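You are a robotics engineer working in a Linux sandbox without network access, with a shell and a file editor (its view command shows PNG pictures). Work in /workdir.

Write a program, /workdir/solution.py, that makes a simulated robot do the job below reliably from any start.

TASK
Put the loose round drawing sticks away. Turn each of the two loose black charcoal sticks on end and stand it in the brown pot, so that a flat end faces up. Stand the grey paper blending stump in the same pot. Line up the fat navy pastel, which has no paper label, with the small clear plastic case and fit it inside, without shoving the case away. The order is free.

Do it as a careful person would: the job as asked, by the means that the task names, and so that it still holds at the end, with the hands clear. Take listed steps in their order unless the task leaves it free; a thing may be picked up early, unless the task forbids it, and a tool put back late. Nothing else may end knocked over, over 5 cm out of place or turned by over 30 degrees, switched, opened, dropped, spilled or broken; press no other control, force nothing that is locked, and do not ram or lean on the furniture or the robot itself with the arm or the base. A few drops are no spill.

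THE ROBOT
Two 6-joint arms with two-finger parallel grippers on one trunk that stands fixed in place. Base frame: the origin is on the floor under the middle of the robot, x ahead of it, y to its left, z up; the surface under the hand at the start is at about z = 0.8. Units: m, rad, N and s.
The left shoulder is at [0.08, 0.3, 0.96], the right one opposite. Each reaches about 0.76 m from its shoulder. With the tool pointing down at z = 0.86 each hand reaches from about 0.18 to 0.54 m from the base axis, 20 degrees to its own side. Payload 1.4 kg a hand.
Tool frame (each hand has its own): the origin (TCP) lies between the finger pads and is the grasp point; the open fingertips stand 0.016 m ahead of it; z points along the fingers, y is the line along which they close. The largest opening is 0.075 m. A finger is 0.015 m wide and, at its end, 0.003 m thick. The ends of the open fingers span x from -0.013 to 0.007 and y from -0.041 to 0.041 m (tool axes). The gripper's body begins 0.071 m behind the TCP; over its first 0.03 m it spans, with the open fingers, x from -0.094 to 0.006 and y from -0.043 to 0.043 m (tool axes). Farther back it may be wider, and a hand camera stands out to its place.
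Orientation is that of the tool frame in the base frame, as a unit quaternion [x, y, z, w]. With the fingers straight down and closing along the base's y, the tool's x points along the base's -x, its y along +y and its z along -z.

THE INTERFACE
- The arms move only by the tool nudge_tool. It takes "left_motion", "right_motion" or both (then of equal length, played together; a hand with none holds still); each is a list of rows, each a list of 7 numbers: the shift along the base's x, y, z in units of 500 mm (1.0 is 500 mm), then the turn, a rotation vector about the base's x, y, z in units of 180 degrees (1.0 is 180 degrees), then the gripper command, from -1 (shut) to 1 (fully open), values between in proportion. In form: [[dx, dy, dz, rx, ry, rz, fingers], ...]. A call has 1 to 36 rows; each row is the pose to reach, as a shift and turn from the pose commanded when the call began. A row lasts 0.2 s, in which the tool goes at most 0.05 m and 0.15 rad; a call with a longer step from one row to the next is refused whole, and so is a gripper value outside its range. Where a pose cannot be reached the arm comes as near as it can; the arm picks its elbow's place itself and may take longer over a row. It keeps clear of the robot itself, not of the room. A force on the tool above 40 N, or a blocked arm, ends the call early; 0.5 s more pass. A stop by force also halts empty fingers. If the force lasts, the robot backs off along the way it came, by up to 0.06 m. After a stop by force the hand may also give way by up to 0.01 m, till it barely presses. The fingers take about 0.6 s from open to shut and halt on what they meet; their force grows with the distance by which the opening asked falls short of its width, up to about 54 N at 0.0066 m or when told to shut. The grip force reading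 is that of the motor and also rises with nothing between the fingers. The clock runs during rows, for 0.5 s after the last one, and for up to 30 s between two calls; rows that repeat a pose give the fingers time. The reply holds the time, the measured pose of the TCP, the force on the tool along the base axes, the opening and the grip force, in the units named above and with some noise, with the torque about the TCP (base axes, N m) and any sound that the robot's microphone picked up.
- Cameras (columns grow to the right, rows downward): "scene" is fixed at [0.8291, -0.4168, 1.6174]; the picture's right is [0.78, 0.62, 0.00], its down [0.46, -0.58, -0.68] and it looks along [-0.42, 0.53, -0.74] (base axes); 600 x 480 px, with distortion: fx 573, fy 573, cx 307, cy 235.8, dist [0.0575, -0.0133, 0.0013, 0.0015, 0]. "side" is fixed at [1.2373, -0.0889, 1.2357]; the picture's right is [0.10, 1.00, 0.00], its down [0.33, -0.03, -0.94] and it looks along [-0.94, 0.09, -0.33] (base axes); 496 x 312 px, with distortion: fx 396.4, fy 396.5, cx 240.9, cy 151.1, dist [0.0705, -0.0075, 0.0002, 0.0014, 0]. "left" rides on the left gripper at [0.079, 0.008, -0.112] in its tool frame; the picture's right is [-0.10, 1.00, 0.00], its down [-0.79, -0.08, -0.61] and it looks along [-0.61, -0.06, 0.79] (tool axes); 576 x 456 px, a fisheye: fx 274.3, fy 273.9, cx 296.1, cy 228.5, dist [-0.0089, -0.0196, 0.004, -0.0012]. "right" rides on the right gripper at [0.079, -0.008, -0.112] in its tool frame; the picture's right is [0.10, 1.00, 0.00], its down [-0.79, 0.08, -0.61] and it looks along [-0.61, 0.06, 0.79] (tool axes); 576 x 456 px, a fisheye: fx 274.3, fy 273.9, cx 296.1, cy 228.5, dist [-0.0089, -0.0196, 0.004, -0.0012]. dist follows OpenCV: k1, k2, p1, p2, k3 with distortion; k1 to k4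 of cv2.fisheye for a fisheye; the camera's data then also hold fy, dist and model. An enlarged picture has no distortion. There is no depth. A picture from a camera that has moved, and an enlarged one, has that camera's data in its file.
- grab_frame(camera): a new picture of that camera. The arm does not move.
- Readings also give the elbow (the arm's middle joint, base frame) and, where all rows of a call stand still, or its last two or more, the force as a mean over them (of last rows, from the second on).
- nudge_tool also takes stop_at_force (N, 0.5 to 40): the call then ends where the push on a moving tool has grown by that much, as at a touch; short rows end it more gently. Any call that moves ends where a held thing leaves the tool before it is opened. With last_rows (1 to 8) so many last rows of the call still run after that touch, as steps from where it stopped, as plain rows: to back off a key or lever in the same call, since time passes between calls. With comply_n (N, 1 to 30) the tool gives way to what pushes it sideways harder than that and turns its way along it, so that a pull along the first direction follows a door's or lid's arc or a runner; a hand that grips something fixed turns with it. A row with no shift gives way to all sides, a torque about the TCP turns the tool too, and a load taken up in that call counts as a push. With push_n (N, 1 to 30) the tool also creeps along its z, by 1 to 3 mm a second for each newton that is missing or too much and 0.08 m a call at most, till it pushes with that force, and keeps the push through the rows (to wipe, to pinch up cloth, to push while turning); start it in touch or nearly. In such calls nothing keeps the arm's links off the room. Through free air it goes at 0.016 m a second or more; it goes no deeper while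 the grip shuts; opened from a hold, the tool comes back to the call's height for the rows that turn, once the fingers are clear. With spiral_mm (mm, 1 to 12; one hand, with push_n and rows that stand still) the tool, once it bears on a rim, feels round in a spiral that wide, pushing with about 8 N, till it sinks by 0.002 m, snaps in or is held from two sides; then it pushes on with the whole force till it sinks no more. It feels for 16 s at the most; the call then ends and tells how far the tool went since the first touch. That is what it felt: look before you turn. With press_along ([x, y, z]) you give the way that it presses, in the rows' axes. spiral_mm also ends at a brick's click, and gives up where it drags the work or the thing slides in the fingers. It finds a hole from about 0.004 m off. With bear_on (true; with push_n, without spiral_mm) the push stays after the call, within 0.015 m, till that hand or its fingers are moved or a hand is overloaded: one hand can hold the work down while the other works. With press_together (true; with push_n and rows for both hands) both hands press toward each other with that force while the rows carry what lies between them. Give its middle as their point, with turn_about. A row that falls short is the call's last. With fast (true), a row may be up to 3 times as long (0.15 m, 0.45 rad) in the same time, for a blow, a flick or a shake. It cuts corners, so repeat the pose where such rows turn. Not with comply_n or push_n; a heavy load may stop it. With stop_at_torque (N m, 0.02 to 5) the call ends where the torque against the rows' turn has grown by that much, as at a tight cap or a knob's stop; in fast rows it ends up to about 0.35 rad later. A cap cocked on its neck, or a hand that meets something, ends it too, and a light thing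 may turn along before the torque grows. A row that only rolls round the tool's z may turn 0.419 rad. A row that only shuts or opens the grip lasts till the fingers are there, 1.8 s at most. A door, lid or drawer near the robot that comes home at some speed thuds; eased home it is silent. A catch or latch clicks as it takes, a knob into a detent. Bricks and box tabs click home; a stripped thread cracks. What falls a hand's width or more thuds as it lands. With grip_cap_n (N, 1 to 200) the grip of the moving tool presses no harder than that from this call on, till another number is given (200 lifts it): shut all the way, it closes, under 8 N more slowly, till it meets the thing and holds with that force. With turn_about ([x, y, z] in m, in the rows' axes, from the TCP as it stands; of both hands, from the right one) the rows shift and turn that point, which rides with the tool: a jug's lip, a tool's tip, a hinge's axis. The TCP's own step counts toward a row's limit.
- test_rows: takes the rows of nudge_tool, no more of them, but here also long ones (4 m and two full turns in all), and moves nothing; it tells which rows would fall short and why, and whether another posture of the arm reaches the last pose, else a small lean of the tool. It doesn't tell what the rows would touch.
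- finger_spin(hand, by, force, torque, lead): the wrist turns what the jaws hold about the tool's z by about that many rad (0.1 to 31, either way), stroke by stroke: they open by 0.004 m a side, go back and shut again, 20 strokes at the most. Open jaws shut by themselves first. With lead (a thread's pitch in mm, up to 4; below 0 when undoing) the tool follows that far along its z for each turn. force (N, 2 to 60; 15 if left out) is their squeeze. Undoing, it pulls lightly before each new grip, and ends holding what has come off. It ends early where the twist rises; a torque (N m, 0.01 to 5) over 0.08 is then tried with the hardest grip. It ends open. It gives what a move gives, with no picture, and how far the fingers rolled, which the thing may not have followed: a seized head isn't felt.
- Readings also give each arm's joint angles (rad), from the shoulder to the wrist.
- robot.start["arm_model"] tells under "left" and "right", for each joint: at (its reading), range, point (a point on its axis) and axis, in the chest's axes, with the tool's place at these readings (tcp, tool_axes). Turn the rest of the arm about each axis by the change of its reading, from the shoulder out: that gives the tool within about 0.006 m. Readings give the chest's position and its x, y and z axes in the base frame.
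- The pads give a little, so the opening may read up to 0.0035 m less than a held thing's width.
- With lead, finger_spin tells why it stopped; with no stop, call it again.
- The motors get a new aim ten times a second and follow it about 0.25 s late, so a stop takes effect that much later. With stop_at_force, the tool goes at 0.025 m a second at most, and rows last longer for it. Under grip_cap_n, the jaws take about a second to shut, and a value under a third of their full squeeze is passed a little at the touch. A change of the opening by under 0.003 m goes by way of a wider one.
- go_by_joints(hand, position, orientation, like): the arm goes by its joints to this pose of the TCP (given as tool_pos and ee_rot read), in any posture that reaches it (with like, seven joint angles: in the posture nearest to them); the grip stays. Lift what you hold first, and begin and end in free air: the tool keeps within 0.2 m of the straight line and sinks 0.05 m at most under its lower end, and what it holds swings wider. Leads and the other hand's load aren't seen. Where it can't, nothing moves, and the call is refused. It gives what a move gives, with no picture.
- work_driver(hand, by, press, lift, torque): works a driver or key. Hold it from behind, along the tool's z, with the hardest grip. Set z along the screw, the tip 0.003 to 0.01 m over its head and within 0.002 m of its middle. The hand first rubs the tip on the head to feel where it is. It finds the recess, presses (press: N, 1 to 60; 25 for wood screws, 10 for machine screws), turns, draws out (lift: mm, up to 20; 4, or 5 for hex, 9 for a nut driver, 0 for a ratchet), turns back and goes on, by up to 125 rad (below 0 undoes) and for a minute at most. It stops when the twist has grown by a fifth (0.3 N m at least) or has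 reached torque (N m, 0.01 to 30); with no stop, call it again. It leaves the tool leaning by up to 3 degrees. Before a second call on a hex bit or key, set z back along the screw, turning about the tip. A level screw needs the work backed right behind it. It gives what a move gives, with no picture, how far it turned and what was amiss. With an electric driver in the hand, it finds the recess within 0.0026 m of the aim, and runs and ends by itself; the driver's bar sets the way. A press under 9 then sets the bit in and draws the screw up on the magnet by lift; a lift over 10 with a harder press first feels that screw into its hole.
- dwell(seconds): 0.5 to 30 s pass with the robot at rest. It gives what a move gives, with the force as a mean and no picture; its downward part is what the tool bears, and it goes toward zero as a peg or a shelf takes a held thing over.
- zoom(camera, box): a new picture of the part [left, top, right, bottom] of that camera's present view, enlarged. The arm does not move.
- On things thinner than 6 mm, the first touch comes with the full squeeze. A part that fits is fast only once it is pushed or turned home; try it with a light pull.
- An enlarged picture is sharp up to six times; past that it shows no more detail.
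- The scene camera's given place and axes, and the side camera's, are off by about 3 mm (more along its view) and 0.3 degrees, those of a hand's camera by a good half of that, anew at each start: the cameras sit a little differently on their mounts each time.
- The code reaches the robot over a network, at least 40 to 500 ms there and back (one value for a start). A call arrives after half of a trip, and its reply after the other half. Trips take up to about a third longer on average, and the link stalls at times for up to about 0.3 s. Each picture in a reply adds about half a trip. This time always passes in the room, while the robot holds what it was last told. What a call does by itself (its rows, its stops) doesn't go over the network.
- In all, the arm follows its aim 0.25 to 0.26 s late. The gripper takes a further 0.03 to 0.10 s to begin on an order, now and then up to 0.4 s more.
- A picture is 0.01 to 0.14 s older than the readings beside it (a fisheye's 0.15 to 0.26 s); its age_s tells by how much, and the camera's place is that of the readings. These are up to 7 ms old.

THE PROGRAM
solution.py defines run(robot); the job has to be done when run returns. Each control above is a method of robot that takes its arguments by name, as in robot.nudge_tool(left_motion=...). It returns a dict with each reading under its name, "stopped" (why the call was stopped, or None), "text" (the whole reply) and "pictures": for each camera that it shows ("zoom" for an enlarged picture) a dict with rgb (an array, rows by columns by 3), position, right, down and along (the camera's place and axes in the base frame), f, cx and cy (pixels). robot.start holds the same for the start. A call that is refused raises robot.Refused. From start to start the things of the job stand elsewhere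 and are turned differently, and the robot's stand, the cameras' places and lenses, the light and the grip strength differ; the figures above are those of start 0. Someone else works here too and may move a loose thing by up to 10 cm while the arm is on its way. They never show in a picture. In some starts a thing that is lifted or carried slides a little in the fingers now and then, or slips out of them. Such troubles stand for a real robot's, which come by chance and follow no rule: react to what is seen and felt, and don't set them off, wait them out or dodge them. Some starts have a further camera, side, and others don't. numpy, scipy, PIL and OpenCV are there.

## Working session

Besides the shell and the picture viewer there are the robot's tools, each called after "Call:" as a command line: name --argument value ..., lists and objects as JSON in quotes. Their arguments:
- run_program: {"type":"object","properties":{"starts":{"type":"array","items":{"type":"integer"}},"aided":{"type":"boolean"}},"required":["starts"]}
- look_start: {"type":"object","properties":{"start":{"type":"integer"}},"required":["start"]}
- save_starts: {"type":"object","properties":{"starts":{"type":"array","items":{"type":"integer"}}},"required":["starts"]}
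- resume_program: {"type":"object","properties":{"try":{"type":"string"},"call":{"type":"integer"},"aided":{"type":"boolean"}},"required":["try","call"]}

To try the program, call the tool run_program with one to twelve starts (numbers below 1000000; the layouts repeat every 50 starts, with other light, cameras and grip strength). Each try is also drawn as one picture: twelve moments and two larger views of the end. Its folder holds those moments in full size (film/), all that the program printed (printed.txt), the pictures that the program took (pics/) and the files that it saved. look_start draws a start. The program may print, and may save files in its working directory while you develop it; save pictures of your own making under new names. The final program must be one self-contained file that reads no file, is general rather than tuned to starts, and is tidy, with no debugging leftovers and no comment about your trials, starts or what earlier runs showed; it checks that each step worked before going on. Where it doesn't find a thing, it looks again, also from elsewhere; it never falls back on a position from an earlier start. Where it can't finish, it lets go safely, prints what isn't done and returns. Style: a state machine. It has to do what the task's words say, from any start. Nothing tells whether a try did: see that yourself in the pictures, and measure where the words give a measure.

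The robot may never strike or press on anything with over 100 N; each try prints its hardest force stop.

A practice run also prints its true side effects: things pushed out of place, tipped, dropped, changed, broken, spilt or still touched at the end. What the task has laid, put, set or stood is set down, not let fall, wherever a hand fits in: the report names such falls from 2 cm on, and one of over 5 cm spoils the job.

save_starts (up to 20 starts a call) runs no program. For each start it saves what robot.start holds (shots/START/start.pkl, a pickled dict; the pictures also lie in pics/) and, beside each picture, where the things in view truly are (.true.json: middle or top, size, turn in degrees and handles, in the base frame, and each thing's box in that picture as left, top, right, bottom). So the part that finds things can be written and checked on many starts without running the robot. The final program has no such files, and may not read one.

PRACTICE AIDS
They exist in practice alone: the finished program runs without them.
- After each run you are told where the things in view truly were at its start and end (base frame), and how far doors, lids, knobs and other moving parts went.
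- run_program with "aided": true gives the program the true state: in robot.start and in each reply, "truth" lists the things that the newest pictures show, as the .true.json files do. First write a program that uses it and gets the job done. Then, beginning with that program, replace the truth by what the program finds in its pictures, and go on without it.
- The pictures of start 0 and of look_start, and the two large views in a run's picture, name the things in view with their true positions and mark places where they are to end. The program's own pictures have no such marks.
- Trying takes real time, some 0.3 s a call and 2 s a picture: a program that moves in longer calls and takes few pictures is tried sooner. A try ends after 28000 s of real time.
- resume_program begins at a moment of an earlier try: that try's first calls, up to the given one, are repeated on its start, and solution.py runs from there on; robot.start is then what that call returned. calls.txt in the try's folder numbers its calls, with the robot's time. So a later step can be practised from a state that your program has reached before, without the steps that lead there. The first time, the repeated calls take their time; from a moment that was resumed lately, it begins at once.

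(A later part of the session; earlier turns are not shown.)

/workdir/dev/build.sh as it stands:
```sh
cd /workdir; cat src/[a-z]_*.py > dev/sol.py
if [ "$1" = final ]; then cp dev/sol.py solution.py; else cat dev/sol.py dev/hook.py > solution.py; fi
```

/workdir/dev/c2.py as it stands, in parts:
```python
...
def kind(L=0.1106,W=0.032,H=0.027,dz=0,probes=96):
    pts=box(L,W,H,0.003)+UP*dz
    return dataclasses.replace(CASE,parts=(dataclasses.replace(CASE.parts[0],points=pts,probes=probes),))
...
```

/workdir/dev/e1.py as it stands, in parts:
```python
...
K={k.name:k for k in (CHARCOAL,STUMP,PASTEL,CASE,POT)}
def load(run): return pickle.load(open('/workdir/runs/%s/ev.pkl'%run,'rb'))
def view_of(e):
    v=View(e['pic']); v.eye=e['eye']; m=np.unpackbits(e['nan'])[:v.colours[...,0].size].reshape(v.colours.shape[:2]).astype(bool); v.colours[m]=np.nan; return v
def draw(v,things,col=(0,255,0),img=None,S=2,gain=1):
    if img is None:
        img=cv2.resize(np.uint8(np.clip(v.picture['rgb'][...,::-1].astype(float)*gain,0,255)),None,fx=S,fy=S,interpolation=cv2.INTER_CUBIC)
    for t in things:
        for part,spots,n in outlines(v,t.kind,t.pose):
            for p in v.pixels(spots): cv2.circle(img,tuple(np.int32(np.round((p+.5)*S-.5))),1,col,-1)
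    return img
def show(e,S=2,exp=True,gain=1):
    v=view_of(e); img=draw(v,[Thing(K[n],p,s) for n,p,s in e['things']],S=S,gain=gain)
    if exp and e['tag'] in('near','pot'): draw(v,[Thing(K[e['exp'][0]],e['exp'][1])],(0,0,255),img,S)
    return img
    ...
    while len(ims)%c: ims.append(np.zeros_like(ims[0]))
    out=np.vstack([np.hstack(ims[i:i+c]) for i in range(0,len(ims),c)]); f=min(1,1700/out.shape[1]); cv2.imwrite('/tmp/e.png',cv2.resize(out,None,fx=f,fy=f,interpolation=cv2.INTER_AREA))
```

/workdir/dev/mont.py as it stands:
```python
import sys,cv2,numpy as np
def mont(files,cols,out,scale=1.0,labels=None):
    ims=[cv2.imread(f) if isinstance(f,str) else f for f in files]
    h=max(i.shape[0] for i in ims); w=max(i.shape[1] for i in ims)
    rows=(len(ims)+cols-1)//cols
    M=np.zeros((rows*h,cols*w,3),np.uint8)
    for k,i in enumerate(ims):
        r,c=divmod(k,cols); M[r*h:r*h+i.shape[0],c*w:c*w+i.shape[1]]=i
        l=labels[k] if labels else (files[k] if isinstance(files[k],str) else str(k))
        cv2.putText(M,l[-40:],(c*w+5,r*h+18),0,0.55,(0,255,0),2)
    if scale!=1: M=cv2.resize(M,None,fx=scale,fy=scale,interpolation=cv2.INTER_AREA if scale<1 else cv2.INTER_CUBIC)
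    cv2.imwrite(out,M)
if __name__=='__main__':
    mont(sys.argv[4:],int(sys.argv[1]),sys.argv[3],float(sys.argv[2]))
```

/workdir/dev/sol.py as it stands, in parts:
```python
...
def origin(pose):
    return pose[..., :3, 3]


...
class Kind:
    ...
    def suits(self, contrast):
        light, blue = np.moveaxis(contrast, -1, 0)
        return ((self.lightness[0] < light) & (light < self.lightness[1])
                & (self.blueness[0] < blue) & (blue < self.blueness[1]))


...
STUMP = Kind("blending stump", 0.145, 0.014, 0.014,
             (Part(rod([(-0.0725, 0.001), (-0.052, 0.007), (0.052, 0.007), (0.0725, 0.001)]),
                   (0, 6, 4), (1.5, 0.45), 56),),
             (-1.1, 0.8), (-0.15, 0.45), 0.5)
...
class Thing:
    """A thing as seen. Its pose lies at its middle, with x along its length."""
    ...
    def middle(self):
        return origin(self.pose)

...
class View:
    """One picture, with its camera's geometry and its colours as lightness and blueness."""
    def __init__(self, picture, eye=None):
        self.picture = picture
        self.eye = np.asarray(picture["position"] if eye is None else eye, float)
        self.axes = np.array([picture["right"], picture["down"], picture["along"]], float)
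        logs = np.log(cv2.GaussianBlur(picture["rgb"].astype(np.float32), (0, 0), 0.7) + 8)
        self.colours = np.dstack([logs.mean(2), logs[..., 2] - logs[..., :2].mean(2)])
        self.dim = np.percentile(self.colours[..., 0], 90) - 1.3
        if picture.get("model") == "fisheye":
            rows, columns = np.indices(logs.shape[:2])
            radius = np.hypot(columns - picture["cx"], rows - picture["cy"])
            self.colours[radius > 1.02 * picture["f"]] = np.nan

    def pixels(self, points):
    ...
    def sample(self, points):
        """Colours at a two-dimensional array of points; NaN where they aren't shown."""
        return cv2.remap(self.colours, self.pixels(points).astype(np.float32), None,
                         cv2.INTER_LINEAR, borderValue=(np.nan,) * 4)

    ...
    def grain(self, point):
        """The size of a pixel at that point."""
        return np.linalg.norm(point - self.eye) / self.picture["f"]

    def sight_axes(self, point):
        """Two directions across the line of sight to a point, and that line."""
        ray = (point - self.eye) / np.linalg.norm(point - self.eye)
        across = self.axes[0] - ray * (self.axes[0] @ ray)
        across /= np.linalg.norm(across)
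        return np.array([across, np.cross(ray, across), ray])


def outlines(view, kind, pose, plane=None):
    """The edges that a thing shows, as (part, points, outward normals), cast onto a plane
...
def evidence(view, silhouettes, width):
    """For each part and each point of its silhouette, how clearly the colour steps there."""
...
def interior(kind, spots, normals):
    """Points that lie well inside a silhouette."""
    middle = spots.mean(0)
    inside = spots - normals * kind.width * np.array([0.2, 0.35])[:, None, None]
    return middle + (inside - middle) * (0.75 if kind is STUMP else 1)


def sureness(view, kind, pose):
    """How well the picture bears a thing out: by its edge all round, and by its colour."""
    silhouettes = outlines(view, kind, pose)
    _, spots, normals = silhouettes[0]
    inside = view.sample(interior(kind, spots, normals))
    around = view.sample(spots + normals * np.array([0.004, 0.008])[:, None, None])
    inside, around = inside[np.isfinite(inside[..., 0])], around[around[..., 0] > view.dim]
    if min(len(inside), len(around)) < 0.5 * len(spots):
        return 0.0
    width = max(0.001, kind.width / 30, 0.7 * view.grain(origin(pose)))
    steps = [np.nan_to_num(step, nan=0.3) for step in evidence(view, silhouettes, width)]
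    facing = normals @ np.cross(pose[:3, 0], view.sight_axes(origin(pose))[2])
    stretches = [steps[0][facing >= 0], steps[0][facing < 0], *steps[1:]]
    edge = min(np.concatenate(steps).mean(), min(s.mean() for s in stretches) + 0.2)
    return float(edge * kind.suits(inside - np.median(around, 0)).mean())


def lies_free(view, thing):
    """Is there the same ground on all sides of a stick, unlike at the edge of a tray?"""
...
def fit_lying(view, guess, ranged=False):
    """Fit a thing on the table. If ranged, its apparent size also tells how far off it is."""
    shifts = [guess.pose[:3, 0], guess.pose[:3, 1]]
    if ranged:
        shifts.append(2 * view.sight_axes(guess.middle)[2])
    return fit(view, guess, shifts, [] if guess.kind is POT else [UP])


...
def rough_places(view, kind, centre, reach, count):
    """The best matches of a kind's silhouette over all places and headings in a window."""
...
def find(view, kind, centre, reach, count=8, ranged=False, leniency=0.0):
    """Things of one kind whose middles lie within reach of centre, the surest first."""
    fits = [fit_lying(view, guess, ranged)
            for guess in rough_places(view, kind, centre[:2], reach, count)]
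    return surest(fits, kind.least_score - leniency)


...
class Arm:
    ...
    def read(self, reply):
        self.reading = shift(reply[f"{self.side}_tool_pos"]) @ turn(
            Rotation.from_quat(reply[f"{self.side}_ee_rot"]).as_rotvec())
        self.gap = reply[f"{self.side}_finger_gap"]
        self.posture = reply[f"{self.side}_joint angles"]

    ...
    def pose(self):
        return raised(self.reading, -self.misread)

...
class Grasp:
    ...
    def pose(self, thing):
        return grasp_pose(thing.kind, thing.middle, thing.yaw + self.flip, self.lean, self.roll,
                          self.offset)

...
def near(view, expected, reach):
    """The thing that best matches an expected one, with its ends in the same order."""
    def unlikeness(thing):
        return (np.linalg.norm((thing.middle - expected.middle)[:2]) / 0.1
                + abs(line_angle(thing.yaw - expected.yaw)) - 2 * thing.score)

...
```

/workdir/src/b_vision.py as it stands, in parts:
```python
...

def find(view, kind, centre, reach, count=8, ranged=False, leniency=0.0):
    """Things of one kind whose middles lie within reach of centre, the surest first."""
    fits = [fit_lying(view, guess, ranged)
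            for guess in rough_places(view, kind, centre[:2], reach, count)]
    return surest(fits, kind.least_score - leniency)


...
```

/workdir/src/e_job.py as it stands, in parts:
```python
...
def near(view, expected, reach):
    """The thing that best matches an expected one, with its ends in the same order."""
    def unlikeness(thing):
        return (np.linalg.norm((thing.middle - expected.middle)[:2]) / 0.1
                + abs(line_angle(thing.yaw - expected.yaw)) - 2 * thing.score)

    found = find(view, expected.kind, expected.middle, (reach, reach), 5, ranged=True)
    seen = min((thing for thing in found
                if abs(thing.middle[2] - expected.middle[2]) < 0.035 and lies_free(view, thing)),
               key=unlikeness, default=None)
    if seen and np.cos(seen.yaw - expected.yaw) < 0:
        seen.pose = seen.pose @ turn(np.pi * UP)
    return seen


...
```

```bash
cd /workdir; for s in 19 32; do sed -n '/^ALIGN/,/^SURVEY/p' runs/019_start$s/log.txt | grep -v 'near\|held' | cut -c1-190; done; python3 dev/c1.py 018 019 | tail -30
```

```text
ALIGN #107 t=223
  swing #108 r True to 507,-80,877 miss -0.9,0.8,-3.6 gap50.7
  case #109 cl 501,-73,819 y139 s0.73  T[cl 503,-80,813 y-41 t0]
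  GAUGE -5.9,-5.9,47.7 true -8,-7,49 ct0
  settle #112 r True to 498,-79,863 miss -1.0,-1.4,-5.5 gap50.7
  case #113 cl 500,-74,820 y138 s0.68  T[cl 503,-80,813 y-41 t0]
  GAUGE 0.1,-4.2,33.1 true -0,-3,37 ct0
  settle #116 r True to 497,-81,858 miss 1.4,-0.9,1.6 gap50.7
  case #117 cl 500,-75,820 y137 s0.65  T[cl 503,-80,813 y-41 t0]
  GAUGE 1.1,0.9,22.0 true 2,1,24 ct0
INSERT #117 t=248
  go #118 miss -1.9,-0.9,-5.7  T[na 504,-78,836 y141 t0] T[cl 503,-80,813 y-41 t0]
  go #119 miss 2.4,-0.3,2.9  T[na 502,-79,839 y140 t0] T[cl 503,-80,813 y-41 t0]
  fingers #120 63 gap 62.9 at 498,-80,855  T[na 502,-79,839 y140 t0] T[cl 503,-80,813 y-41 t0] =>  T[na 503,-78,815 y140 t1] T[cl 503,-80,813 y-41 t0]
  go #121 miss 2.2,0.6,7.1  T[na 503,-78,815 y140 t1] T[cl 503,-80,813 y-41 t0]
  fingers #122 75 gap 74.9 at 496,-80,868  T[na 503,-78,815 y140 t1] T[cl 503,-80,813 y-41 t0] =>  T[na 503,-78,815 y140 t1] T[cl 503,-80,813 y-41 t0]
  go #123 miss -1.7,-0.9,-10.5  T[na 503,-78,815 y140 t1] T[cl 503,-80,813 y-41 t0]
SURVEY #124 t=260
ALIGN #122 t=279
  swing #123 r True to 391,-56,877 miss -5.4,-0.4,-14.6 gap50.7
  case #124 cl 399,-49,814 y144 s0.75  T[cl 395,-52,813 y138 t0]
  GAUGE -4.4,4.1,64.1 true -5,4,66 ct0
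  settle #125 r True to 397,-51,856 miss 0.2,-0.6,-0.5 gap50.7
  case #126 cl 398,-48,813 y143 s0.71  T[cl 395,-52,813 y138 t0]
  GAUGE -2.4,0.0,28.6 true -2,2,31 ct0
  settle #129 r True to 395,-51,851 miss 1.7,0.2,3.1 gap50.7
  case #130 cl 398,-48,813 y145 s0.70  T[cl 394,-53,813 y138 t0]
  GAUGE 2.1,1.3,20.2 true 0,3,23 ct0
  settle #132 r True to 395,-52,851 miss 0.0,-0.4,0.1 gap50.7
  case #133 cl 397,-49,813 y143 s0.71  T[cl 394,-53,813 y138 t0]
  GAUGE -0.8,0.1,22.4 true -1,2,26 ct0
  settle #136 r True to 395,-52,851 miss 1.7,0.7,3.1 gap50.7
  case #137 cl 398,-49,813 y143 s0.71  T[cl 394,-53,813 y138 t0]
  GAUGE 1.1,1.9,19.4 true 1,3,23 ct0
  settle #138 r True to 395,-53,852 miss -0.3,-0.4,-0.1 gap50.7
  case #139 cl 398,-50,813 y143 s0.71  T[cl 394,-53,813 y138 t0]
  GAUGE -0.4,0.5,23.7 true -1,2,27 ct0
INSERT #139 t=311
  go #140 miss -2.3,-2.3,-5.6  T[na 395,-53,836 y138 t14] T[cl 394,-53,813 y138 t0]
  go #141 miss 2.7,2.0,5.6  T[na 393,-55,836 y138 t13] T[cl 394,-53,813 y138 t0]
  fingers #142 63 gap 62.7 at 395,-53,846  T[na 393,-55,836 y138 t13] T[cl 394,-53,813 y138 t0] =>  T[na 400,-54,815 y137 t116] T[cl 395,-51,813 y137 t0]
  go #143 miss 0.9,1.2,7.2  T[na 400,-54,815 y137 t116] T[cl 395,-51,813 y137 t0]
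  fingers #144 75 gap 74.7 at 394,-54,857  T[na 400,-54,815 y137 t116] T[cl 395,-51,813 y137 t0] =>  T[na 400,-54,815 y137 t116] T[cl 395,-51,813 y137 t0]
  go #145 miss 1.0,0.5,0.6  T[na 400,-54,815 y137 t116] T[cl 395,-51,813 y137 t0]
SURVEY #146 t=321
018_start11 10 med [-0.1  2.3  2.2 -2.1  1.1] sd [1.5 2.1 1.9 1.7 1. ] s [0.62 0.85] hi [ 4.3  5.   4.9 -6.1]
018_start14 3 med [-1.1 -1.4 -2.6  3.4 -2.8] sd [0.4 0.2 0.3 0.5 0.4] s [0.69 0.74] hi [-1.1  0.  -2.5  2. ]
018_start25 2 med [ 0.9 -0.4 -0.4 -2.6  1.3] sd [0.5 0.1 0.  0.6 0.5] s [0.73 0.82] hi [ 0.9 -1.6 -0.6 -1.7]
018_start30 4 med [ 0.6 -0.4 -0.3 -2.3 -3.3] sd [0.8 0.8 0.3 1.3 0.8] s [0.74 0.85] hi 
018_start39 5 med [-0.2  0.6  2.3  2.4  2. ] sd [0.7 0.7 1.2 1.9 0.7] s [0.75 0.73] hi [-0.2 -2.8 -0.2  0.1]
018_start45 4 med [-0.3 -1.2 -1.1 -1.  -2. ] sd [1.  1.8 0.9 0.7 0.2] s [0.69 0.69] hi [-0.1 -1.5 -0.5  0.7]
018_start8 2 med [ 1.1  0.6  0.4 -0.9  5.1] sd [0.3 0.3 0.3 0.5 0. ] s [0.69 0.92] hi [ 1.1  1.   0.4 -4.8]
018_start9 2 med [ 1.3 -0.9 -0.  -3.5  1. ] sd [0.1 0.2 0.7 0.2 0. ] s [0.75 0.84] hi [ 0.3 -2.6 -0.4 -2.5]
019_start16 3 med [-0.9 -1.7 -2.3 -0.9 -0.5] sd [0.8 0.5 0.3 0.9 0.3] s [0.64 0.75] hi [ 0.1 -1.9 -3.7 -2. ]
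019_start17 2 med [ 0.6 -2.4 -2.1 -0.6 -1.4] sd [0.3 0.2 0.1 0.2 0.4] s [0.78 0.83] hi [ 1.  -5.  -1.8 -1. ]
019_start19 2 med [-0.  -0.9 -2.5 -1.7  1.3] sd [0.4 0.5 1.  0.9 0.3] s [0.66 0.76] hi [ 2.5  1.3 -0.8 -3.1]
019_start24 2 med [ 0.9 -0.5 -0.2 -0.8  0.1] sd [0.5 0.2 0.1 0.6 0.4] s [0.72 0.76] hi [ 1.2 -1.  -0.  -0.8]
019_start26 2 med [ 0.3 -0.9 -1.1 -1.1 -1.2] sd [0.2 0.3 0.2 0.1 0.1] s [0.73 0.88] hi [-1.9 -2.1 -0.  -2.3]
019_start28 2 med [ 0.3 -2.4 -0.5  4.2 -0.8] sd [0.2 0.4 0.9 0.1 0.5] s [0.74 0.81] hi [-0.9 -3.8  0.6  5.7]
019_start29 2 med [-0.7  2.1  0.6  1.   0.5] sd [0.5 0.3 0.5 0.1 0.3] s [0.68 0.65] hi [ 0.1  1.5 -0.8  2.2]
019_start31 2 med [-0.1 -2.4 -1.8 -1.  -1.5] sd [0.4 0.1 0.2 0.9 0.5] s [0.72 0.83] hi [ 0.8 -4.2 -2.4 -2.1]
019_start32 5 med [ 0.1 -1.7 -2.8  0.4 -2.3] sd [0.9 0.3 0.5 0.7 1.1] s [0.71 0.77] hi [ 0.3  0.3 -1.4 -0.8]
019_start33 3 med [-0.6 -0.2 -0.5  0.3  2. ] sd [0.4 0.2 0.2 0.5 0.2] s [0.73 0.85] hi [ 0.1 -0.9 -1.1 -0.6]
019_start34 3 med [ 1.   0.3  0.1  0.3 -1. ] sd [0.7 0.5 0.6 0.8 1. ] s [0.73 0.86] hi [-0.2 -2.5 -1.9  0.2]
019_start35 2 med [0.7 1.8 1.2 0.1 2.6] sd [0.  0.6 0.4 0.8 0.3] s [0.68 0.73] hi [-1.8 -1.  -2.1  0.7]
mean [ 0.2 -0.5 -0.6 -0.3] sd [0.7 1.4 1.5 1.9]
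```

```bash
cd /workdir; cat > dev/e2.py <<'E'
from e1 import *
ims=[]
for a in sys.argv[1:]:
    run,n=a.split(':'); e=[e for e in load(run) if e.get('pic',{}).get('n')==int(n)][0]; img=show(e); cv2.putText(img,a,(10,30),0,1,(0,0,255),2); ims.append(img)
    if e['tag']=='near':
        v=view_of(e); ex=Thing(K[e['exp'][0]],e['exp'][1])
        print(a,[('%s s%.2f free%d'%(np.round((t.middle-ex.middle)*1000),t.score,lies_free(v,t))) for t in find(v,ex.kind,ex.middle,(0.03,0.03),5,ranged=True,leniency=0.4)])
h=max(i.shape[0] for i in ims); w=max(i.shape[1] for i in ims); ims=[cv2.copyMakeBorder(i,0,h-i.shape[0],0,w-i.shape[1],0) for i in ims]
c=1 if len(ims)==1 else 2 if len(ims)<=4 else 3
while len(ims)%c: ims.append(np.zeros_like(ims[0]))
out=np.vstack([np.hstack(ims[i:i+c]) for i in range(0,len(ims),c)]); f=min(1,1600/out.shape[1]); cv2.imwrite('/tmp/e.png',cv2.resize(out,None,fx=f,fy=f,interpolation=cv2.INTER_AREA))
E
cd dev; python3 e2.py 019_start16:83 019_start19:142 019_start19:159 018_start9:43
```

```text
019_start16:83 ['[ -6. -16.  -8.] s0.45 free1', '[-10.  -2.   1.] s0.39 free1']
019_start19:142 ['[-9. -4.  1.] s0.55 free1']
019_start19:159 ['[  9.   4. -16.] s0.76 free1']
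018_start9:43 ['[-8. -6. -1.] s0.23 free1']
```

View /tmp/e.png

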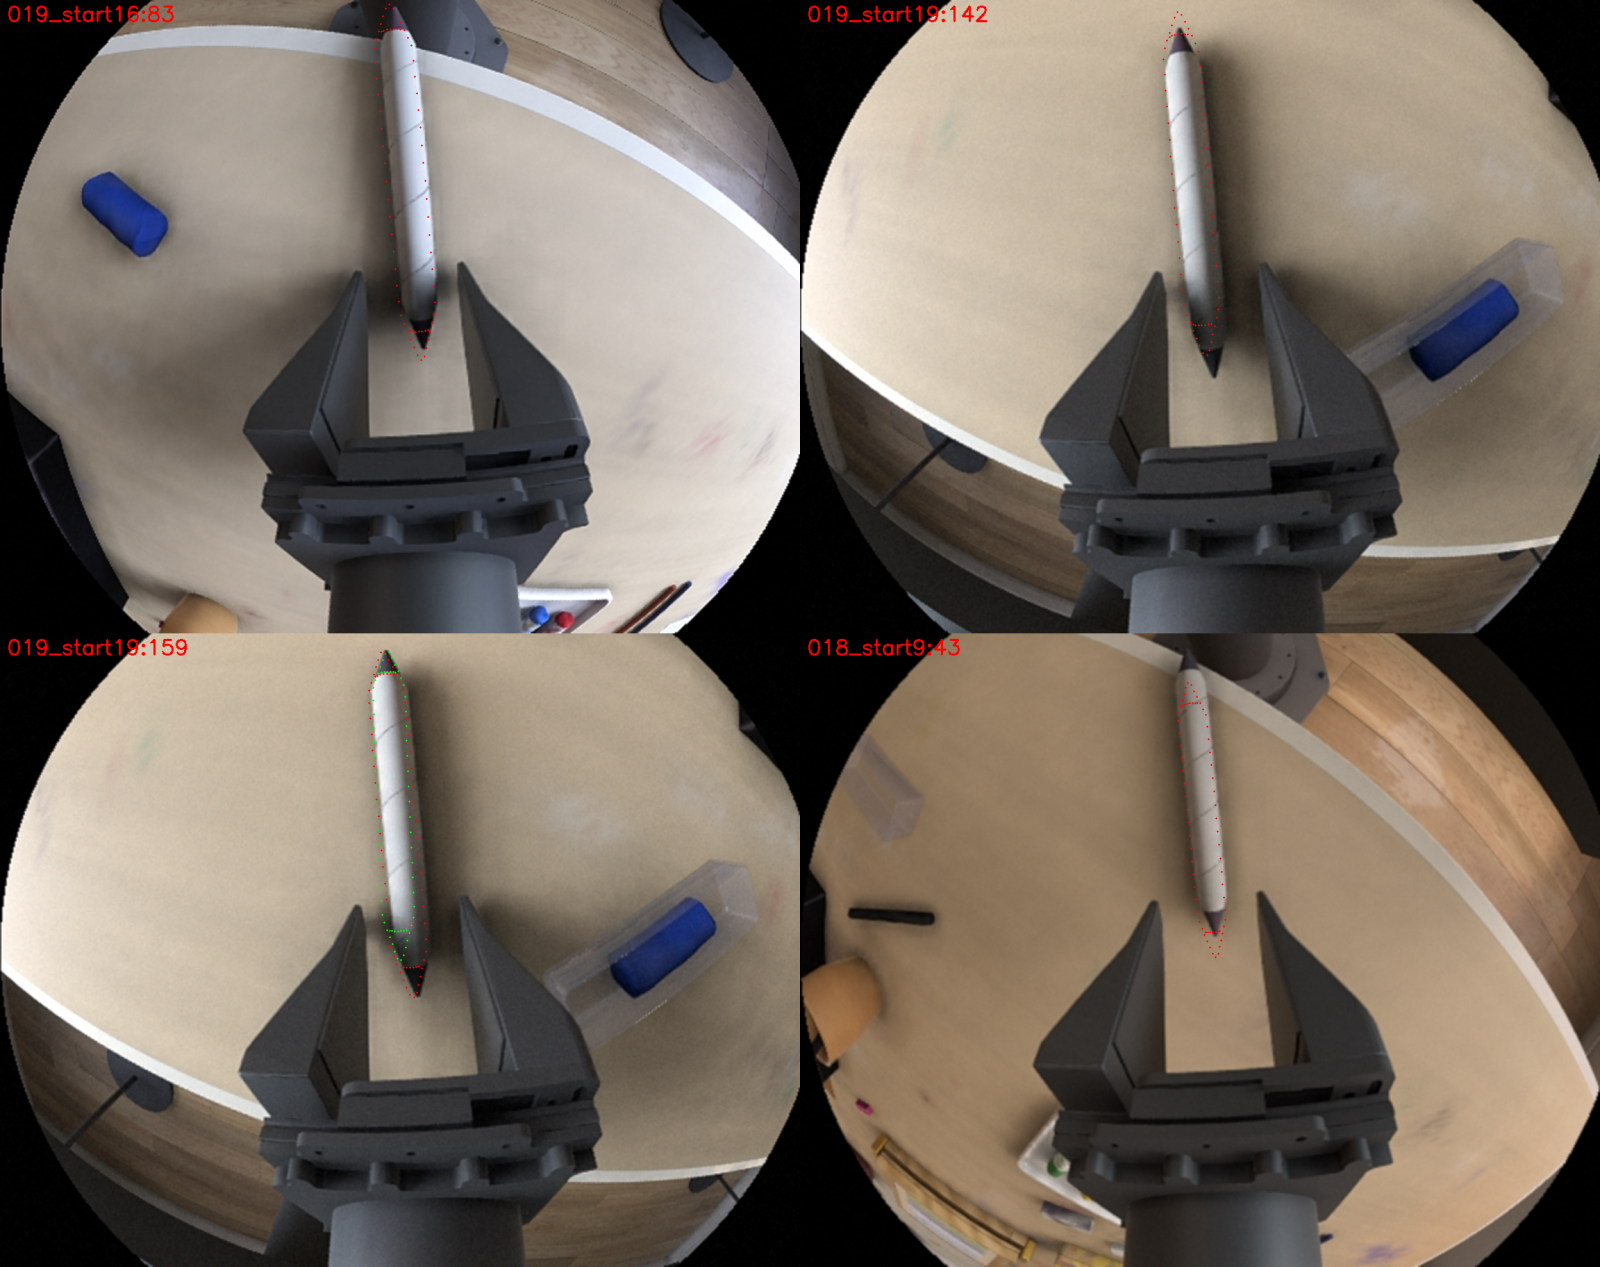

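```bash
cd /workdir/dev; cat > n1.py <<'E'
from e1 import *
import glob
def parts(view,kind,pose):
    sil=outlines(view,kind,pose); _,spots,normals=sil[0]
    inside=view.sample(interior(kind,spots,normals)); around=view.sample(spots+normals*np.array([0.004,0.008])[:,None,None])
    inside,around=inside[np.isfinite(inside[...,0])],around[around[...,0]>view.dim]
    width=max(0.001,kind.width/30,0.7*view.grain(origin(pose)))
    steps=[np.nan_to_num(s,nan=0.3) for s in evidence(view,sil,width)]
    facing=normals@np.cross(pose[:3,0],view.sight_axes(origin(pose))[2])
    st=[steps[0][facing>=0],steps[0][facing<0],*steps[1:]]
    d=inside-np.median(around,0)
    return 'all %.2f'%np.concatenate(steps).mean(),np.round([s.mean() for s in st],2),'suits %.2f'%kind.suits(d).mean(),'L',np.round(np.percentile(d[:,0],[5,50,95]),2),'B',np.round(np.percentile(d[:,1],[5,50,95]),2),len(around)
if __name__=='__main__':
  for a in sys.argv[1:]:
    run,n=a.split(':'); e=[e for e in load(run) if e.get('pic',{}).get('n')==int(n)][0]; v=view_of(e); ex=Thing(K[e['exp'][0]],e['exp'][1])
    print(a)
    for t in [fit_lying(v,ex,True),fit_lying(v,ex)]+[fit_lying(v,g,True) for g in rough_places(v,ex.kind,ex.middle[:2],(0.025,0.025),3)]:
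        print('  ',np.round((t.middle-ex.middle)*1000),'s%.2f'%t.score,*parts(v,t.kind,t.pose))
E
python3 n1.py 019_start16:83 019_start19:142 019_start19:159 019_start19:138 019_start19:163 018_start9:43
```

```text
019_start16:83
   [-2.  1. -6.] s0.35 all 0.62 [0.75 0.55 0.96 0.15] suits 1.00 L [-0.56  0.33  0.71] B [0.07 0.17 0.2 ] 83
   [-0.  1.  0.] s0.28 all 0.62 [0.73 0.56 0.96 0.08] suits 1.00 L [-0.79  0.16  0.67] B [0.01 0.16 0.2 ] 85
   [-3.  1. -6.] s0.35 all 0.63 [0.78 0.53 0.96 0.15] suits 1.00 L [-0.51  0.33  0.74] B [0.06 0.17 0.2 ] 82
   [ 2. -6. -0.] s0.35 all 0.48 [0.53 0.44 0.69 0.15] suits 1.00 L [-0.94 -0.56 -0.11] B [-0.1  -0.03  0.17] 94
   [ 0. -2. -6.] s0.35 all 0.50 [0.6  0.43 0.74 0.15] suits 1.00 L [-0.78 -0.24  0.43] B [-0.05  0.07  0.19] 89
019_start19:142
   [  3.   6. -28.] s0.71 all 0.73 [0.85 0.62 0.51 0.95] suits 1.00 L [-0.14  0.17  0.42] B [0.14 0.19 0.2 ] 87
   [0. 0. 0.] s-0.09 all 0.43 [ 0.72  0.38  0.17 -0.29] suits 1.00 L [-0.78 -0.06  0.36] B [0.1  0.19 0.21] 81
   [-9. -4.  1.] s0.55 all 0.76 [0.99 0.6  0.36 0.91] suits 0.97 L [-1.01 -0.07  0.43] B [0.08 0.17 0.21] 94
   [  4.   5. -27.] s0.74 all 0.74 [0.88 0.61 0.55 0.94] suits 1.00 L [-0.22  0.14  0.41] B [0.12 0.19 0.21] 87
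   [ -0.   2. -18.] s0.52 all 0.72 [0.91 0.57 0.32 0.94] suits 1.00 L [-0.45  0.04  0.38] B [0.09 0.19 0.21] 76
019_start19:159
   [ 1. -1. -0.] s0.46 all 0.72 [0.96 0.55 0.26 0.95] suits 1.00 L [-0.75  0.08  0.54] B [0.07 0.18 0.21] 100
   [ 1. -1.  0.] s0.51 all 0.71 [0.92 0.54 0.31 0.94] suits 1.00 L [-0.76  0.11  0.54] B [0.08 0.18 0.21] 100
   [ 1. -1.  0.] s0.51 all 0.71 [0.92 0.55 0.31 0.93] suits 1.00 L [-0.76  0.11  0.55] B [0.08 0.18 0.21] 101
   [ 1. -1.  1.] s0.47 all 0.71 [0.94 0.54 0.27 0.94] suits 1.00 L [-0.78  0.07  0.53] B [0.08 0.18 0.21] 100
   [ 10.   6. -18.] s0.63 all 0.74 [0.76 0.74 0.43 0.96] suits 1.00 L [-0.06  0.27  0.45] B [0.15 0.19 0.21] 92
019_start19:138
   [ 1. -1.  1.] s0.35 all 0.72 [0.97 0.57 0.15 0.92] suits 1.00 L [-0.68  0.04  0.51] B [0.07 0.18 0.2 ] 98
   [ 2. -1.  0.] s0.46 all 0.72 [0.97 0.53 0.26 0.93] suits 1.00 L [-0.64  0.02  0.5 ] B [0.08 0.19 0.21] 97
   [ 1. -1.  1.] s0.35 all 0.69 [0.94 0.53 0.15 0.93] suits 1.00 L [-0.72  0.    0.49] B [0.06 0.18 0.2 ] 97
   [ 2. -1. -0.] s0.45 all 0.68 [0.97 0.44 0.25 0.93] suits 1.00 L [-0.57 -0.    0.5 ] B [0.06 0.18 0.2 ] 97
   [ 10.   4. -15.] s0.59 all 0.71 [0.89 0.56 0.39 0.91] suits 1.00 L [-0.43  0.01  0.39] B [0.07 0.19 0.21] 87
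019_start19:163
   [  6.   2. -34.] s0.50 all 0.82 [0.93 0.82 0.3  0.9 ] suits 1.00 L [0.14 0.32 0.52] B [0.18 0.2  0.21] 93
   [6. 3. 0.] s0.16 all 0.48 [ 0.37  0.75  0.37 -0.04] suits 1.00 L [-0.25  0.18  0.4 ] B [0.08 0.2  0.22] 89
   [-9. -6.  1.] s0.34 all 0.74 [0.96 0.61 0.15 0.94] suits 0.98 L [-1.    0.18  0.56] B [0.11 0.19 0.21] 97
   [-8. -6.  0.] s0.35 all 0.73 [0.97 0.58 0.15 0.95] suits 1.00 L [-0.97  0.14  0.57] B [0.09 0.18 0.21] 98
   [14.  2.  3.] s0.49 all 0.50 [0.69 0.42 0.3  0.3 ] suits 0.98 L [-0.85  0.05  0.39] B [0.02 0.2  0.24] 76
018_start9:43
   [ -6.  -3. -22.] s0.30 all 0.76 [0.9  0.75 0.1  0.93] suits 1.00 L [0.17 0.36 0.48] B [0.18 0.22 0.23] 112
   [-8. -6.  0.] s0.22 all 0.79 [0.85 0.88 0.02 0.9 ] suits 1.00 L [-0.03  0.27  0.47] B [0.13 0.21 0.23] 111
   [-15. -11.   4.] s0.19 all 0.79 [ 0.89  0.86  0.93 -0.01] suits 1.00 L [0.02 0.31 0.51] B [0.14 0.21 0.23] 104
   [-8. -6. -1.] s0.22 all 0.79 [0.86 0.88 0.02 0.93] suits 1.00 L [-0.01  0.27  0.47] B [0.13 0.21 0.23] 111
   [-9. -6.  3.] s0.20 all 0.79 [0.89 0.87 0.   0.92] suits 1.00 L [-0.02  0.27  0.48] B [0.13 0.21 0.23] 109
```

```bash
cd /workdir/dev; cat f2.py | head -50; ls ../runs | sed 's/_start.*//' | uniq -c
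```

```text
from f1 import *
from v1 import truth
import sol
T={k:[] for k in STICKS}
items=[]
for run in sorted(glob.glob('/workdir/runs/01[0234]*')):
    run=os.path.basename(run); ev=load(run); sc=[e for e in ev if e['tag']=='scene']
    if sc: items.append((run,sc[0]['pic'],truth(int(run.split('start')[1]))))
seen={int(r.split('start')[1]) for r,_,_ in items}
items+=[('shot%d'%s,pickle.load(open(f'/workdir/shots/{s}/start.pkl','rb'))['pictures']['scene'],truth(s)) for s in range(50) if s not in seen]
for run,pic,tr in items[int(sys.argv[1])::2]:
    v=View(pic); edge=table_edge(v)
    for k in STICKS:
        for t in find(v,k,*search_window(k,edge),leniency=0.05):
            d=min(np.linalg.norm((p-t.middle)[:2]) for p,y in tr[k]); s=share(v,t)
            if d<0.03:
                T[k].append((s,t.score))
                if s<0.7: print('true ',run,k.name[:2],np.round(1000*t.middle[:2]),'%.2f share %.2f'%(t.score,s))
            elif s>0.45: print('FALSE',run,k.name[:2],np.round(1000*t.middle[:2]),'y%.0f %.2f share %.2f'%(t.yaw/DEGREE,t.score,s))
for k in T: print(k.name,len(T[k]),np.percentile(T[k],[0,5,20,50],axis=0).round(2).T)
      1 004
      1 005
      1 006
      2 007
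     12 008
      1 009
      6 010
      1 011
      8 012
      8 013
      8 014
      1 015
      1 016
      1 017
      8 018
     12 019
```

```bash
cd /workdir; cp dev/sol.py dev/sol_old.py; python3 - <<'E'
import re
p='src/b_vision.py'; s=open(p).read()
s=s.replace("""    stretches = [steps[0][facing >= 0], steps[0][facing < 0], *steps[1:]]
    edge = min(np.concatenate(steps).mean(), min(s.mean() for s in stretches) + 0.2)
""","""    stretches = [steps[0][facing >= 0], steps[0][facing < 0], *steps[1:]]
    if kind is STUMP and view.rides:  # from a hand, one tip is often in the shade or cut off
        stretches[2:] = [np.concatenate(steps[1:])]
    edge = min(np.concatenate(steps).mean(), min(s.mean() for s in stretches) + 0.2)
""")
s=s.replace("""        if picture.get("model") == "fisheye":
            rows, columns""","""        self.rides = picture.get("model") == "fisheye"  # only the hands carry fisheyes
        if self.rides:
            rows, columns""")
s=s.replace("""        if picture.get("model") == "fisheye":
            r = np""","""        if self.rides:
            r = np""")
open(p,'w').write(s)
p='src/e_job.py'; s=open(p).read()
s=s.replace("""        return (np.linalg.norm((thing.middle - expected.middle)[:2]) / 0.1
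""","""        return (np.linalg.norm(thing.middle - expected.middle) / 0.1
""")
open(p,'w').write(s)
E
sh dev/build.sh; cd dev; cat > n2.py <<'E'
from e1 import *
import glob,os,sol_old as O
KO={k.name:k for k in (O.CHARCOAL,O.STUMP,O.PASTEL,O.CASE,O.POT)}
N={'charcoal stick':'charcoal stick','blending stump':'paper blending stump'}
runs=[r for p in ('010','012','013','014','018','019') for r in sorted(glob.glob('/workdir/runs/%s*'%p))]
def f(t,ex): return 'None' if t is None else '%s s%.2f'%(np.round((t.middle-ex.middle)*1000).astype(int),t.score)
n=0
for run in runs[int(sys.argv[1])::2]:
    run=os.path.basename(run)
    for e in load(run):
        if e['tag']!='near' or e['exp'][0]!='blending stump': continue
        v=view_of(e); ex=Thing(K[e['exp'][0]],e['exp'][1]); vo=O.View(e['pic'],e['eye']); vo.colours=v.colours
        tr=[np.linalg.norm(np.array(t['centre'])-ex.middle) for t in e['truth'] if t['name']==N[e['exp'][0]]]
        reach=0.025 if v.eye[2]<0.925 else 0.06
        a=O.near(vo,O.Thing(KO[e['exp'][0]],e['exp'][1]),reach); b=near(v,ex,reach); n+=1
        if a is None or b is None or np.linalg.norm(a.middle-b.middle)>0.003 or b.score<0.65:
            print(run,e['pic']['n'],'z%.0f'%(1000*v.eye[2]),'true d %.0f'%(1000*min(tr,default=9)),f(a,ex),'->',f(b,ex),flush=True)
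print(n)
E
(python3 n2.py 0 > /tmp/a0 & python3 n2.py 1 > /tmp/a1; wait); cat /tmp/a0 /tmp/a1
```

```text
014_start23 139 z927 true d 311 None -> [-55  39  -2] s0.53
014_start8 151 z977 true d 5 None -> [ 3 -3  0] s0.72
014_start8 160 z914 true d 132 [-2  3 -2] s0.51 -> [-2  3 -2] s0.51
014_start8 174 z972 true d 5 None -> [ 5 -3 -1] s0.68
014_start8 190 z940 true d 6 None -> [18  7  8] s0.68
019_start16 83 z949 true d 6 None -> [-1  1 -3] s0.63
019_start16 137 z948 true d 16 None -> [-2 -1  2] s0.66
019_start19 81 z996 true d 81 None -> None
019_start19 142 z952 true d 12 None -> None
019_start19 163 z952 true d 13 None -> [-9 -6  0] s0.72
019_start19 180 z950 true d 2 [ 1 -1  1] s0.60 -> [ 1 -1  1] s0.60
019_start26 93 z949 true d 91 None -> None
019_start26 142 z912 true d 245 None -> None
019_start32 73 z992 true d 73 None -> None
91
012_start18 77 z992 true d 83 None -> None
012_start7 34 z996 true d 85 None -> None
013_start45 102 z946 true d 10 None -> [-7  3  0] s0.57
013_start45 105 z946 true d 10 [ 1  2 -7] s0.63 -> [ 1  2 -7] s0.63
018_start9 43 z996 true d 5 None -> [-8 -6 -1] s0.67
86
```

```bash
cd /workdir; python3 - <<'E'
p='src/e_job.py'; s=open(p).read()
old=s[s.index("    found = find(view, expected.kind, expected.middle, (reach, reach), 5, ranged=True)"):s.index("    if seen and np.cos(seen.yaw - expected.yaw) < 0:")]
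new='''    kind = expected.kind
    fits = [fit_lying(view, guess, ranged=True)
            for guess in rough_places(view, kind, expected.middle[:2], (reach, reach), 5)]
    seen = min((thing for thing in fits if thing.score >= kind.least_score
                and abs(thing.middle[2] - expected.middle[2]) < 0.035 and lies_free(view, thing)),
               key=unlikeness, default=None)
'''
s=s.replace(old,new); open(p,'w').write(s)
p='src/b_vision.py'; s=open(p).read()
s=s.replace('''def find(view, kind, centre, reach, count=8, ranged=False, leniency=0.0):
    """Things of one kind whose middles lie within reach of centre, the surest first."""
    fits = [fit_lying(view, guess, ranged)
            for guess in rough_places(view, kind, centre[:2], reach, count)]
''','''def find(view, kind, centre, reach, count=8, leniency=0.0):
    """Things of one kind whose middles lie within reach of centre, the surest first."""
    fits = [fit_lying(view, guess) for guess in rough_places(view, kind, centre[:2], reach, count)]
''')
open(p,'w').write(s)
E
sh dev/build.sh; cd dev; (python3 n2.py 0 > /tmp/a0 & python3 n2.py 1 > /tmp/a1; wait); cat /tmp/a0 /tmp/a1; sed -i "s/for t in find(v,ex.kind,ex.middle,(0.03,0.03),5,ranged=True,leniency=0.4)/for t in [fit_lying(v,g,True) for g in rough_places(v,ex.kind,ex.middle[:2],(0.03,0.03),3)]/" e2.py; python3 e2.py 014_start23:139 014_start8:160
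```

```text
014_start23 139 z927 true d 311 None -> [-55  39  -2] s0.53
014_start8 151 z977 true d 5 None -> [ 3 -3  0] s0.72
014_start8 160 z914 true d 132 [-2  3 -2] s0.51 -> [-2  3 -2] s0.51
014_start8 174 z972 true d 5 None -> [ 5 -3 -1] s0.68
014_start8 190 z940 true d 6 None -> [18  7  8] s0.68
019_start16 83 z949 true d 6 None -> [-1  1 -3] s0.63
019_start16 137 z948 true d 16 None -> [-2 -1  2] s0.66
019_start19 81 z996 true d 81 None -> None
019_start19 142 z952 true d 12 None -> [-9 -4  1] s0.72
019_start19 163 z952 true d 13 None -> [-9 -6  0] s0.72
019_start19 180 z950 true d 2 [ 1 -1  1] s0.60 -> [ 1 -1  1] s0.60
019_start26 93 z949 true d 91 None -> None
019_start26 142 z912 true d 245 None -> None
019_start32 73 z992 true d 73 None -> None
91
012_start18 77 z992 true d 83 None -> None
012_start7 34 z996 true d 85 None -> None
013_start45 102 z946 true d 10 None -> [-7  3  0] s0.57
013_start45 105 z946 true d 10 [ 1  2 -7] s0.63 -> [ 1  2 -7] s0.63
018_start9 43 z996 true d 5 None -> [-8 -6 -1] s0.67
86
014_start23:139 ['[-10. -18.   0.] s0.40 free1', '[-5.  8.  1.] s0.41 free1', '[-21.  14.   3.] s0.37 free1']
014_start8:160 ['[ 1.  3. -2.] s0.47 free1', '[-4. -3. -4.] s0.48 free0', '[-0. -1.  0.] s0.40 free1']
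```

View /tmp/e.png

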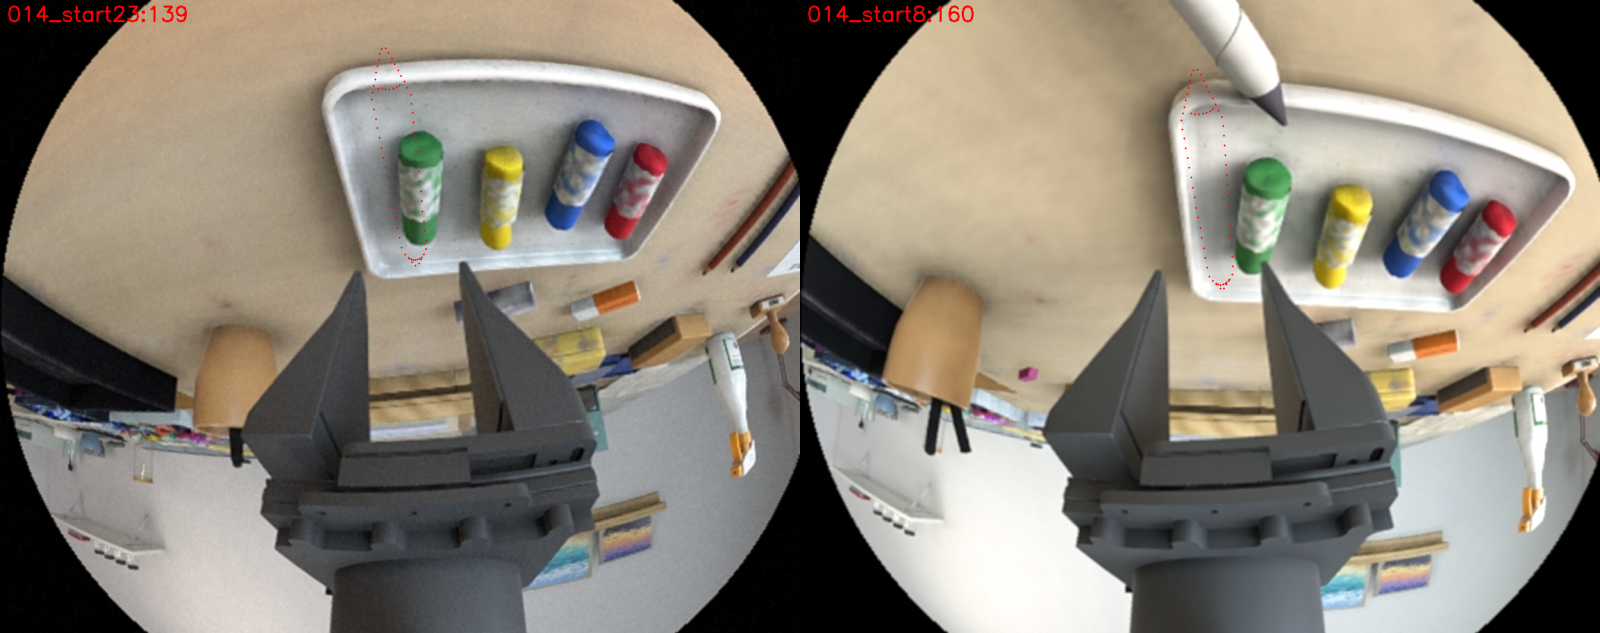

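```bash
cd /workdir; for k in ch bl na; do echo $k $(for f in runs/01[023489]*/log.txt; do awk -v k=$k '/^[A-Z]+ #/{st=$1} st=="APPROACH" && $1=="near" && $3==k {print substr($6,2)}' $f; done | sort -n | head -12); done; grep -A8 '^SURVEY' runs/019_start26/log.txt | grep 'spot bl\|SURVEY'; cd dev; python3 - <<'E'
from e1 import *
ev=load('019_start26'); print([(e['tag'],e['pic']['n']) for e in ev if 'pic' in e and 125<e['pic']['n']<152])
E
```

```text
ch 0.63 0.66 0.68 0.70 0.73 0.73 0.74 0.75 0.81 0.82 0.82 0.83
bl 0.50 0.67 0.80 0.81 0.81 0.81 0.84 0.84 0.85 0.86 0.86 0.86
na 0.70 0.73 0.75 0.77 0.78 0.80 0.82 0.84 0.86 0.87 0.87 0.90
SURVEY #0 t=0
  spot bl bl 347,227,807 y49 s0.70
SURVEY #44 t=81
  spot bl bl 347,228,807 y50 s0.70
SURVEY #80 t=148
  spot bl bl 347,227,807 y50 s0.70
SURVEY #93 t=170
  spot bl bl 651,222,807 y-1 s0.65
SURVEY #130 t=224
  spot bl bl 651,221,807 y177 s0.65
SURVEY #142 t=244
  spot bl bl 416,292,807 y45 s0.63
SURVEY #178 t=317
  spot bl 
[('near', 130), ('near', 130), ('scene', 133), ('zoom', 134), ('zoom', 135), ('zoom', 136), ('zoom', 137), ('zoom', 138), ('zoom', 139), ('zoom', 140), ('near', 142), ('scene', 146), ('zoom', 147), ('zoom', 148), ('zoom', 149), ('zoom', 150), ('zoom', 151)]
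```

```bash
cd /workdir; for f in runs/01[89]*/moves.txt; do grep -B1 'set_fingers<_set<stand' $f | grep -A1 rise | awk -v f=${f:5:11} '/rise/{printf "%s %s cmd %s got %s %s | ", f,$1,$7,$9,$NF} /set_fing/{print "open got",$9}'; done | awk '{split($4,a,","); if (a[3]>4) print}'
```

```text
018_start45 #70 cmd 0,-0,5 got -0,0,-0 el0.59 | open got 0,0,-0
018_start8/ #33 cmd 0,-0,11 got -1,1,1 el0.64 | open got 1,1,1
018_start8/ #64 cmd 0,-0,7 got -2,1,0 el0.65 | open got 0,0,2
018_start8/ #158 cmd 1,1,37 got -9,-4,2 el0.51 | open got 0,0,0
019_start16 #69 cmd 0,-0,11 got -2,1,1 el0.44 | open got -0,0,1
019_start16 #156 cmd 0,-0,10 got -1,0,1 el0.53 | open got -1,1,-1
019_start17 #63 cmd 0,0,6 got -0,-0,-3 el0.49 | open got -0,-0,-1
019_start24 #35 cmd 0,-0,7 got 0,0,0 el1.62 | open got -0,0,-1
019_start26 #176 cmd 0,-0,10 got -2,1,5 el0.52 | open got 0,-0,0
019_start28 #35 cmd 0,-0,11 got -2,1,1 el0.87 | open got 1,1,1
019_start29 #74 cmd 0,-0,13 got -3,1,1 el0.59 | open got 0,-0,0
019_start29 #122 cmd 0,-0,31 got -3,2,19 N | open got 0,0,0
019_start33 #67 cmd 0,-0,6 got 0,0,0 el0.63 | open got -0,2,-1
```

```bash
cd /workdir/dev; python3 - <<'E'
from e1 import *
ev=load('018_start11'); ims=[]
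for n in (139,143,155,161):
    es=[e for e in ev if e.get('pic',{}).get('n')==n and e['tag'] in('case','held')]
    v=view_of(es[0]); img=draw(v,[Thing(K[a],p,s) for e in es for a,p,s in e['things']],S=3)
    c=np.int32(v.pixels(origin(es[0]['things'][0][1]))*3); ims.append(img[max(c[1]-230,0):c[1]+230,c[0]-420:c[0]+420])
cv2.imwrite('/tmp/e.png',np.vstack([np.hstack(ims[:2]),np.hstack(ims[2:])]))
E
```

```text
(no output)
```

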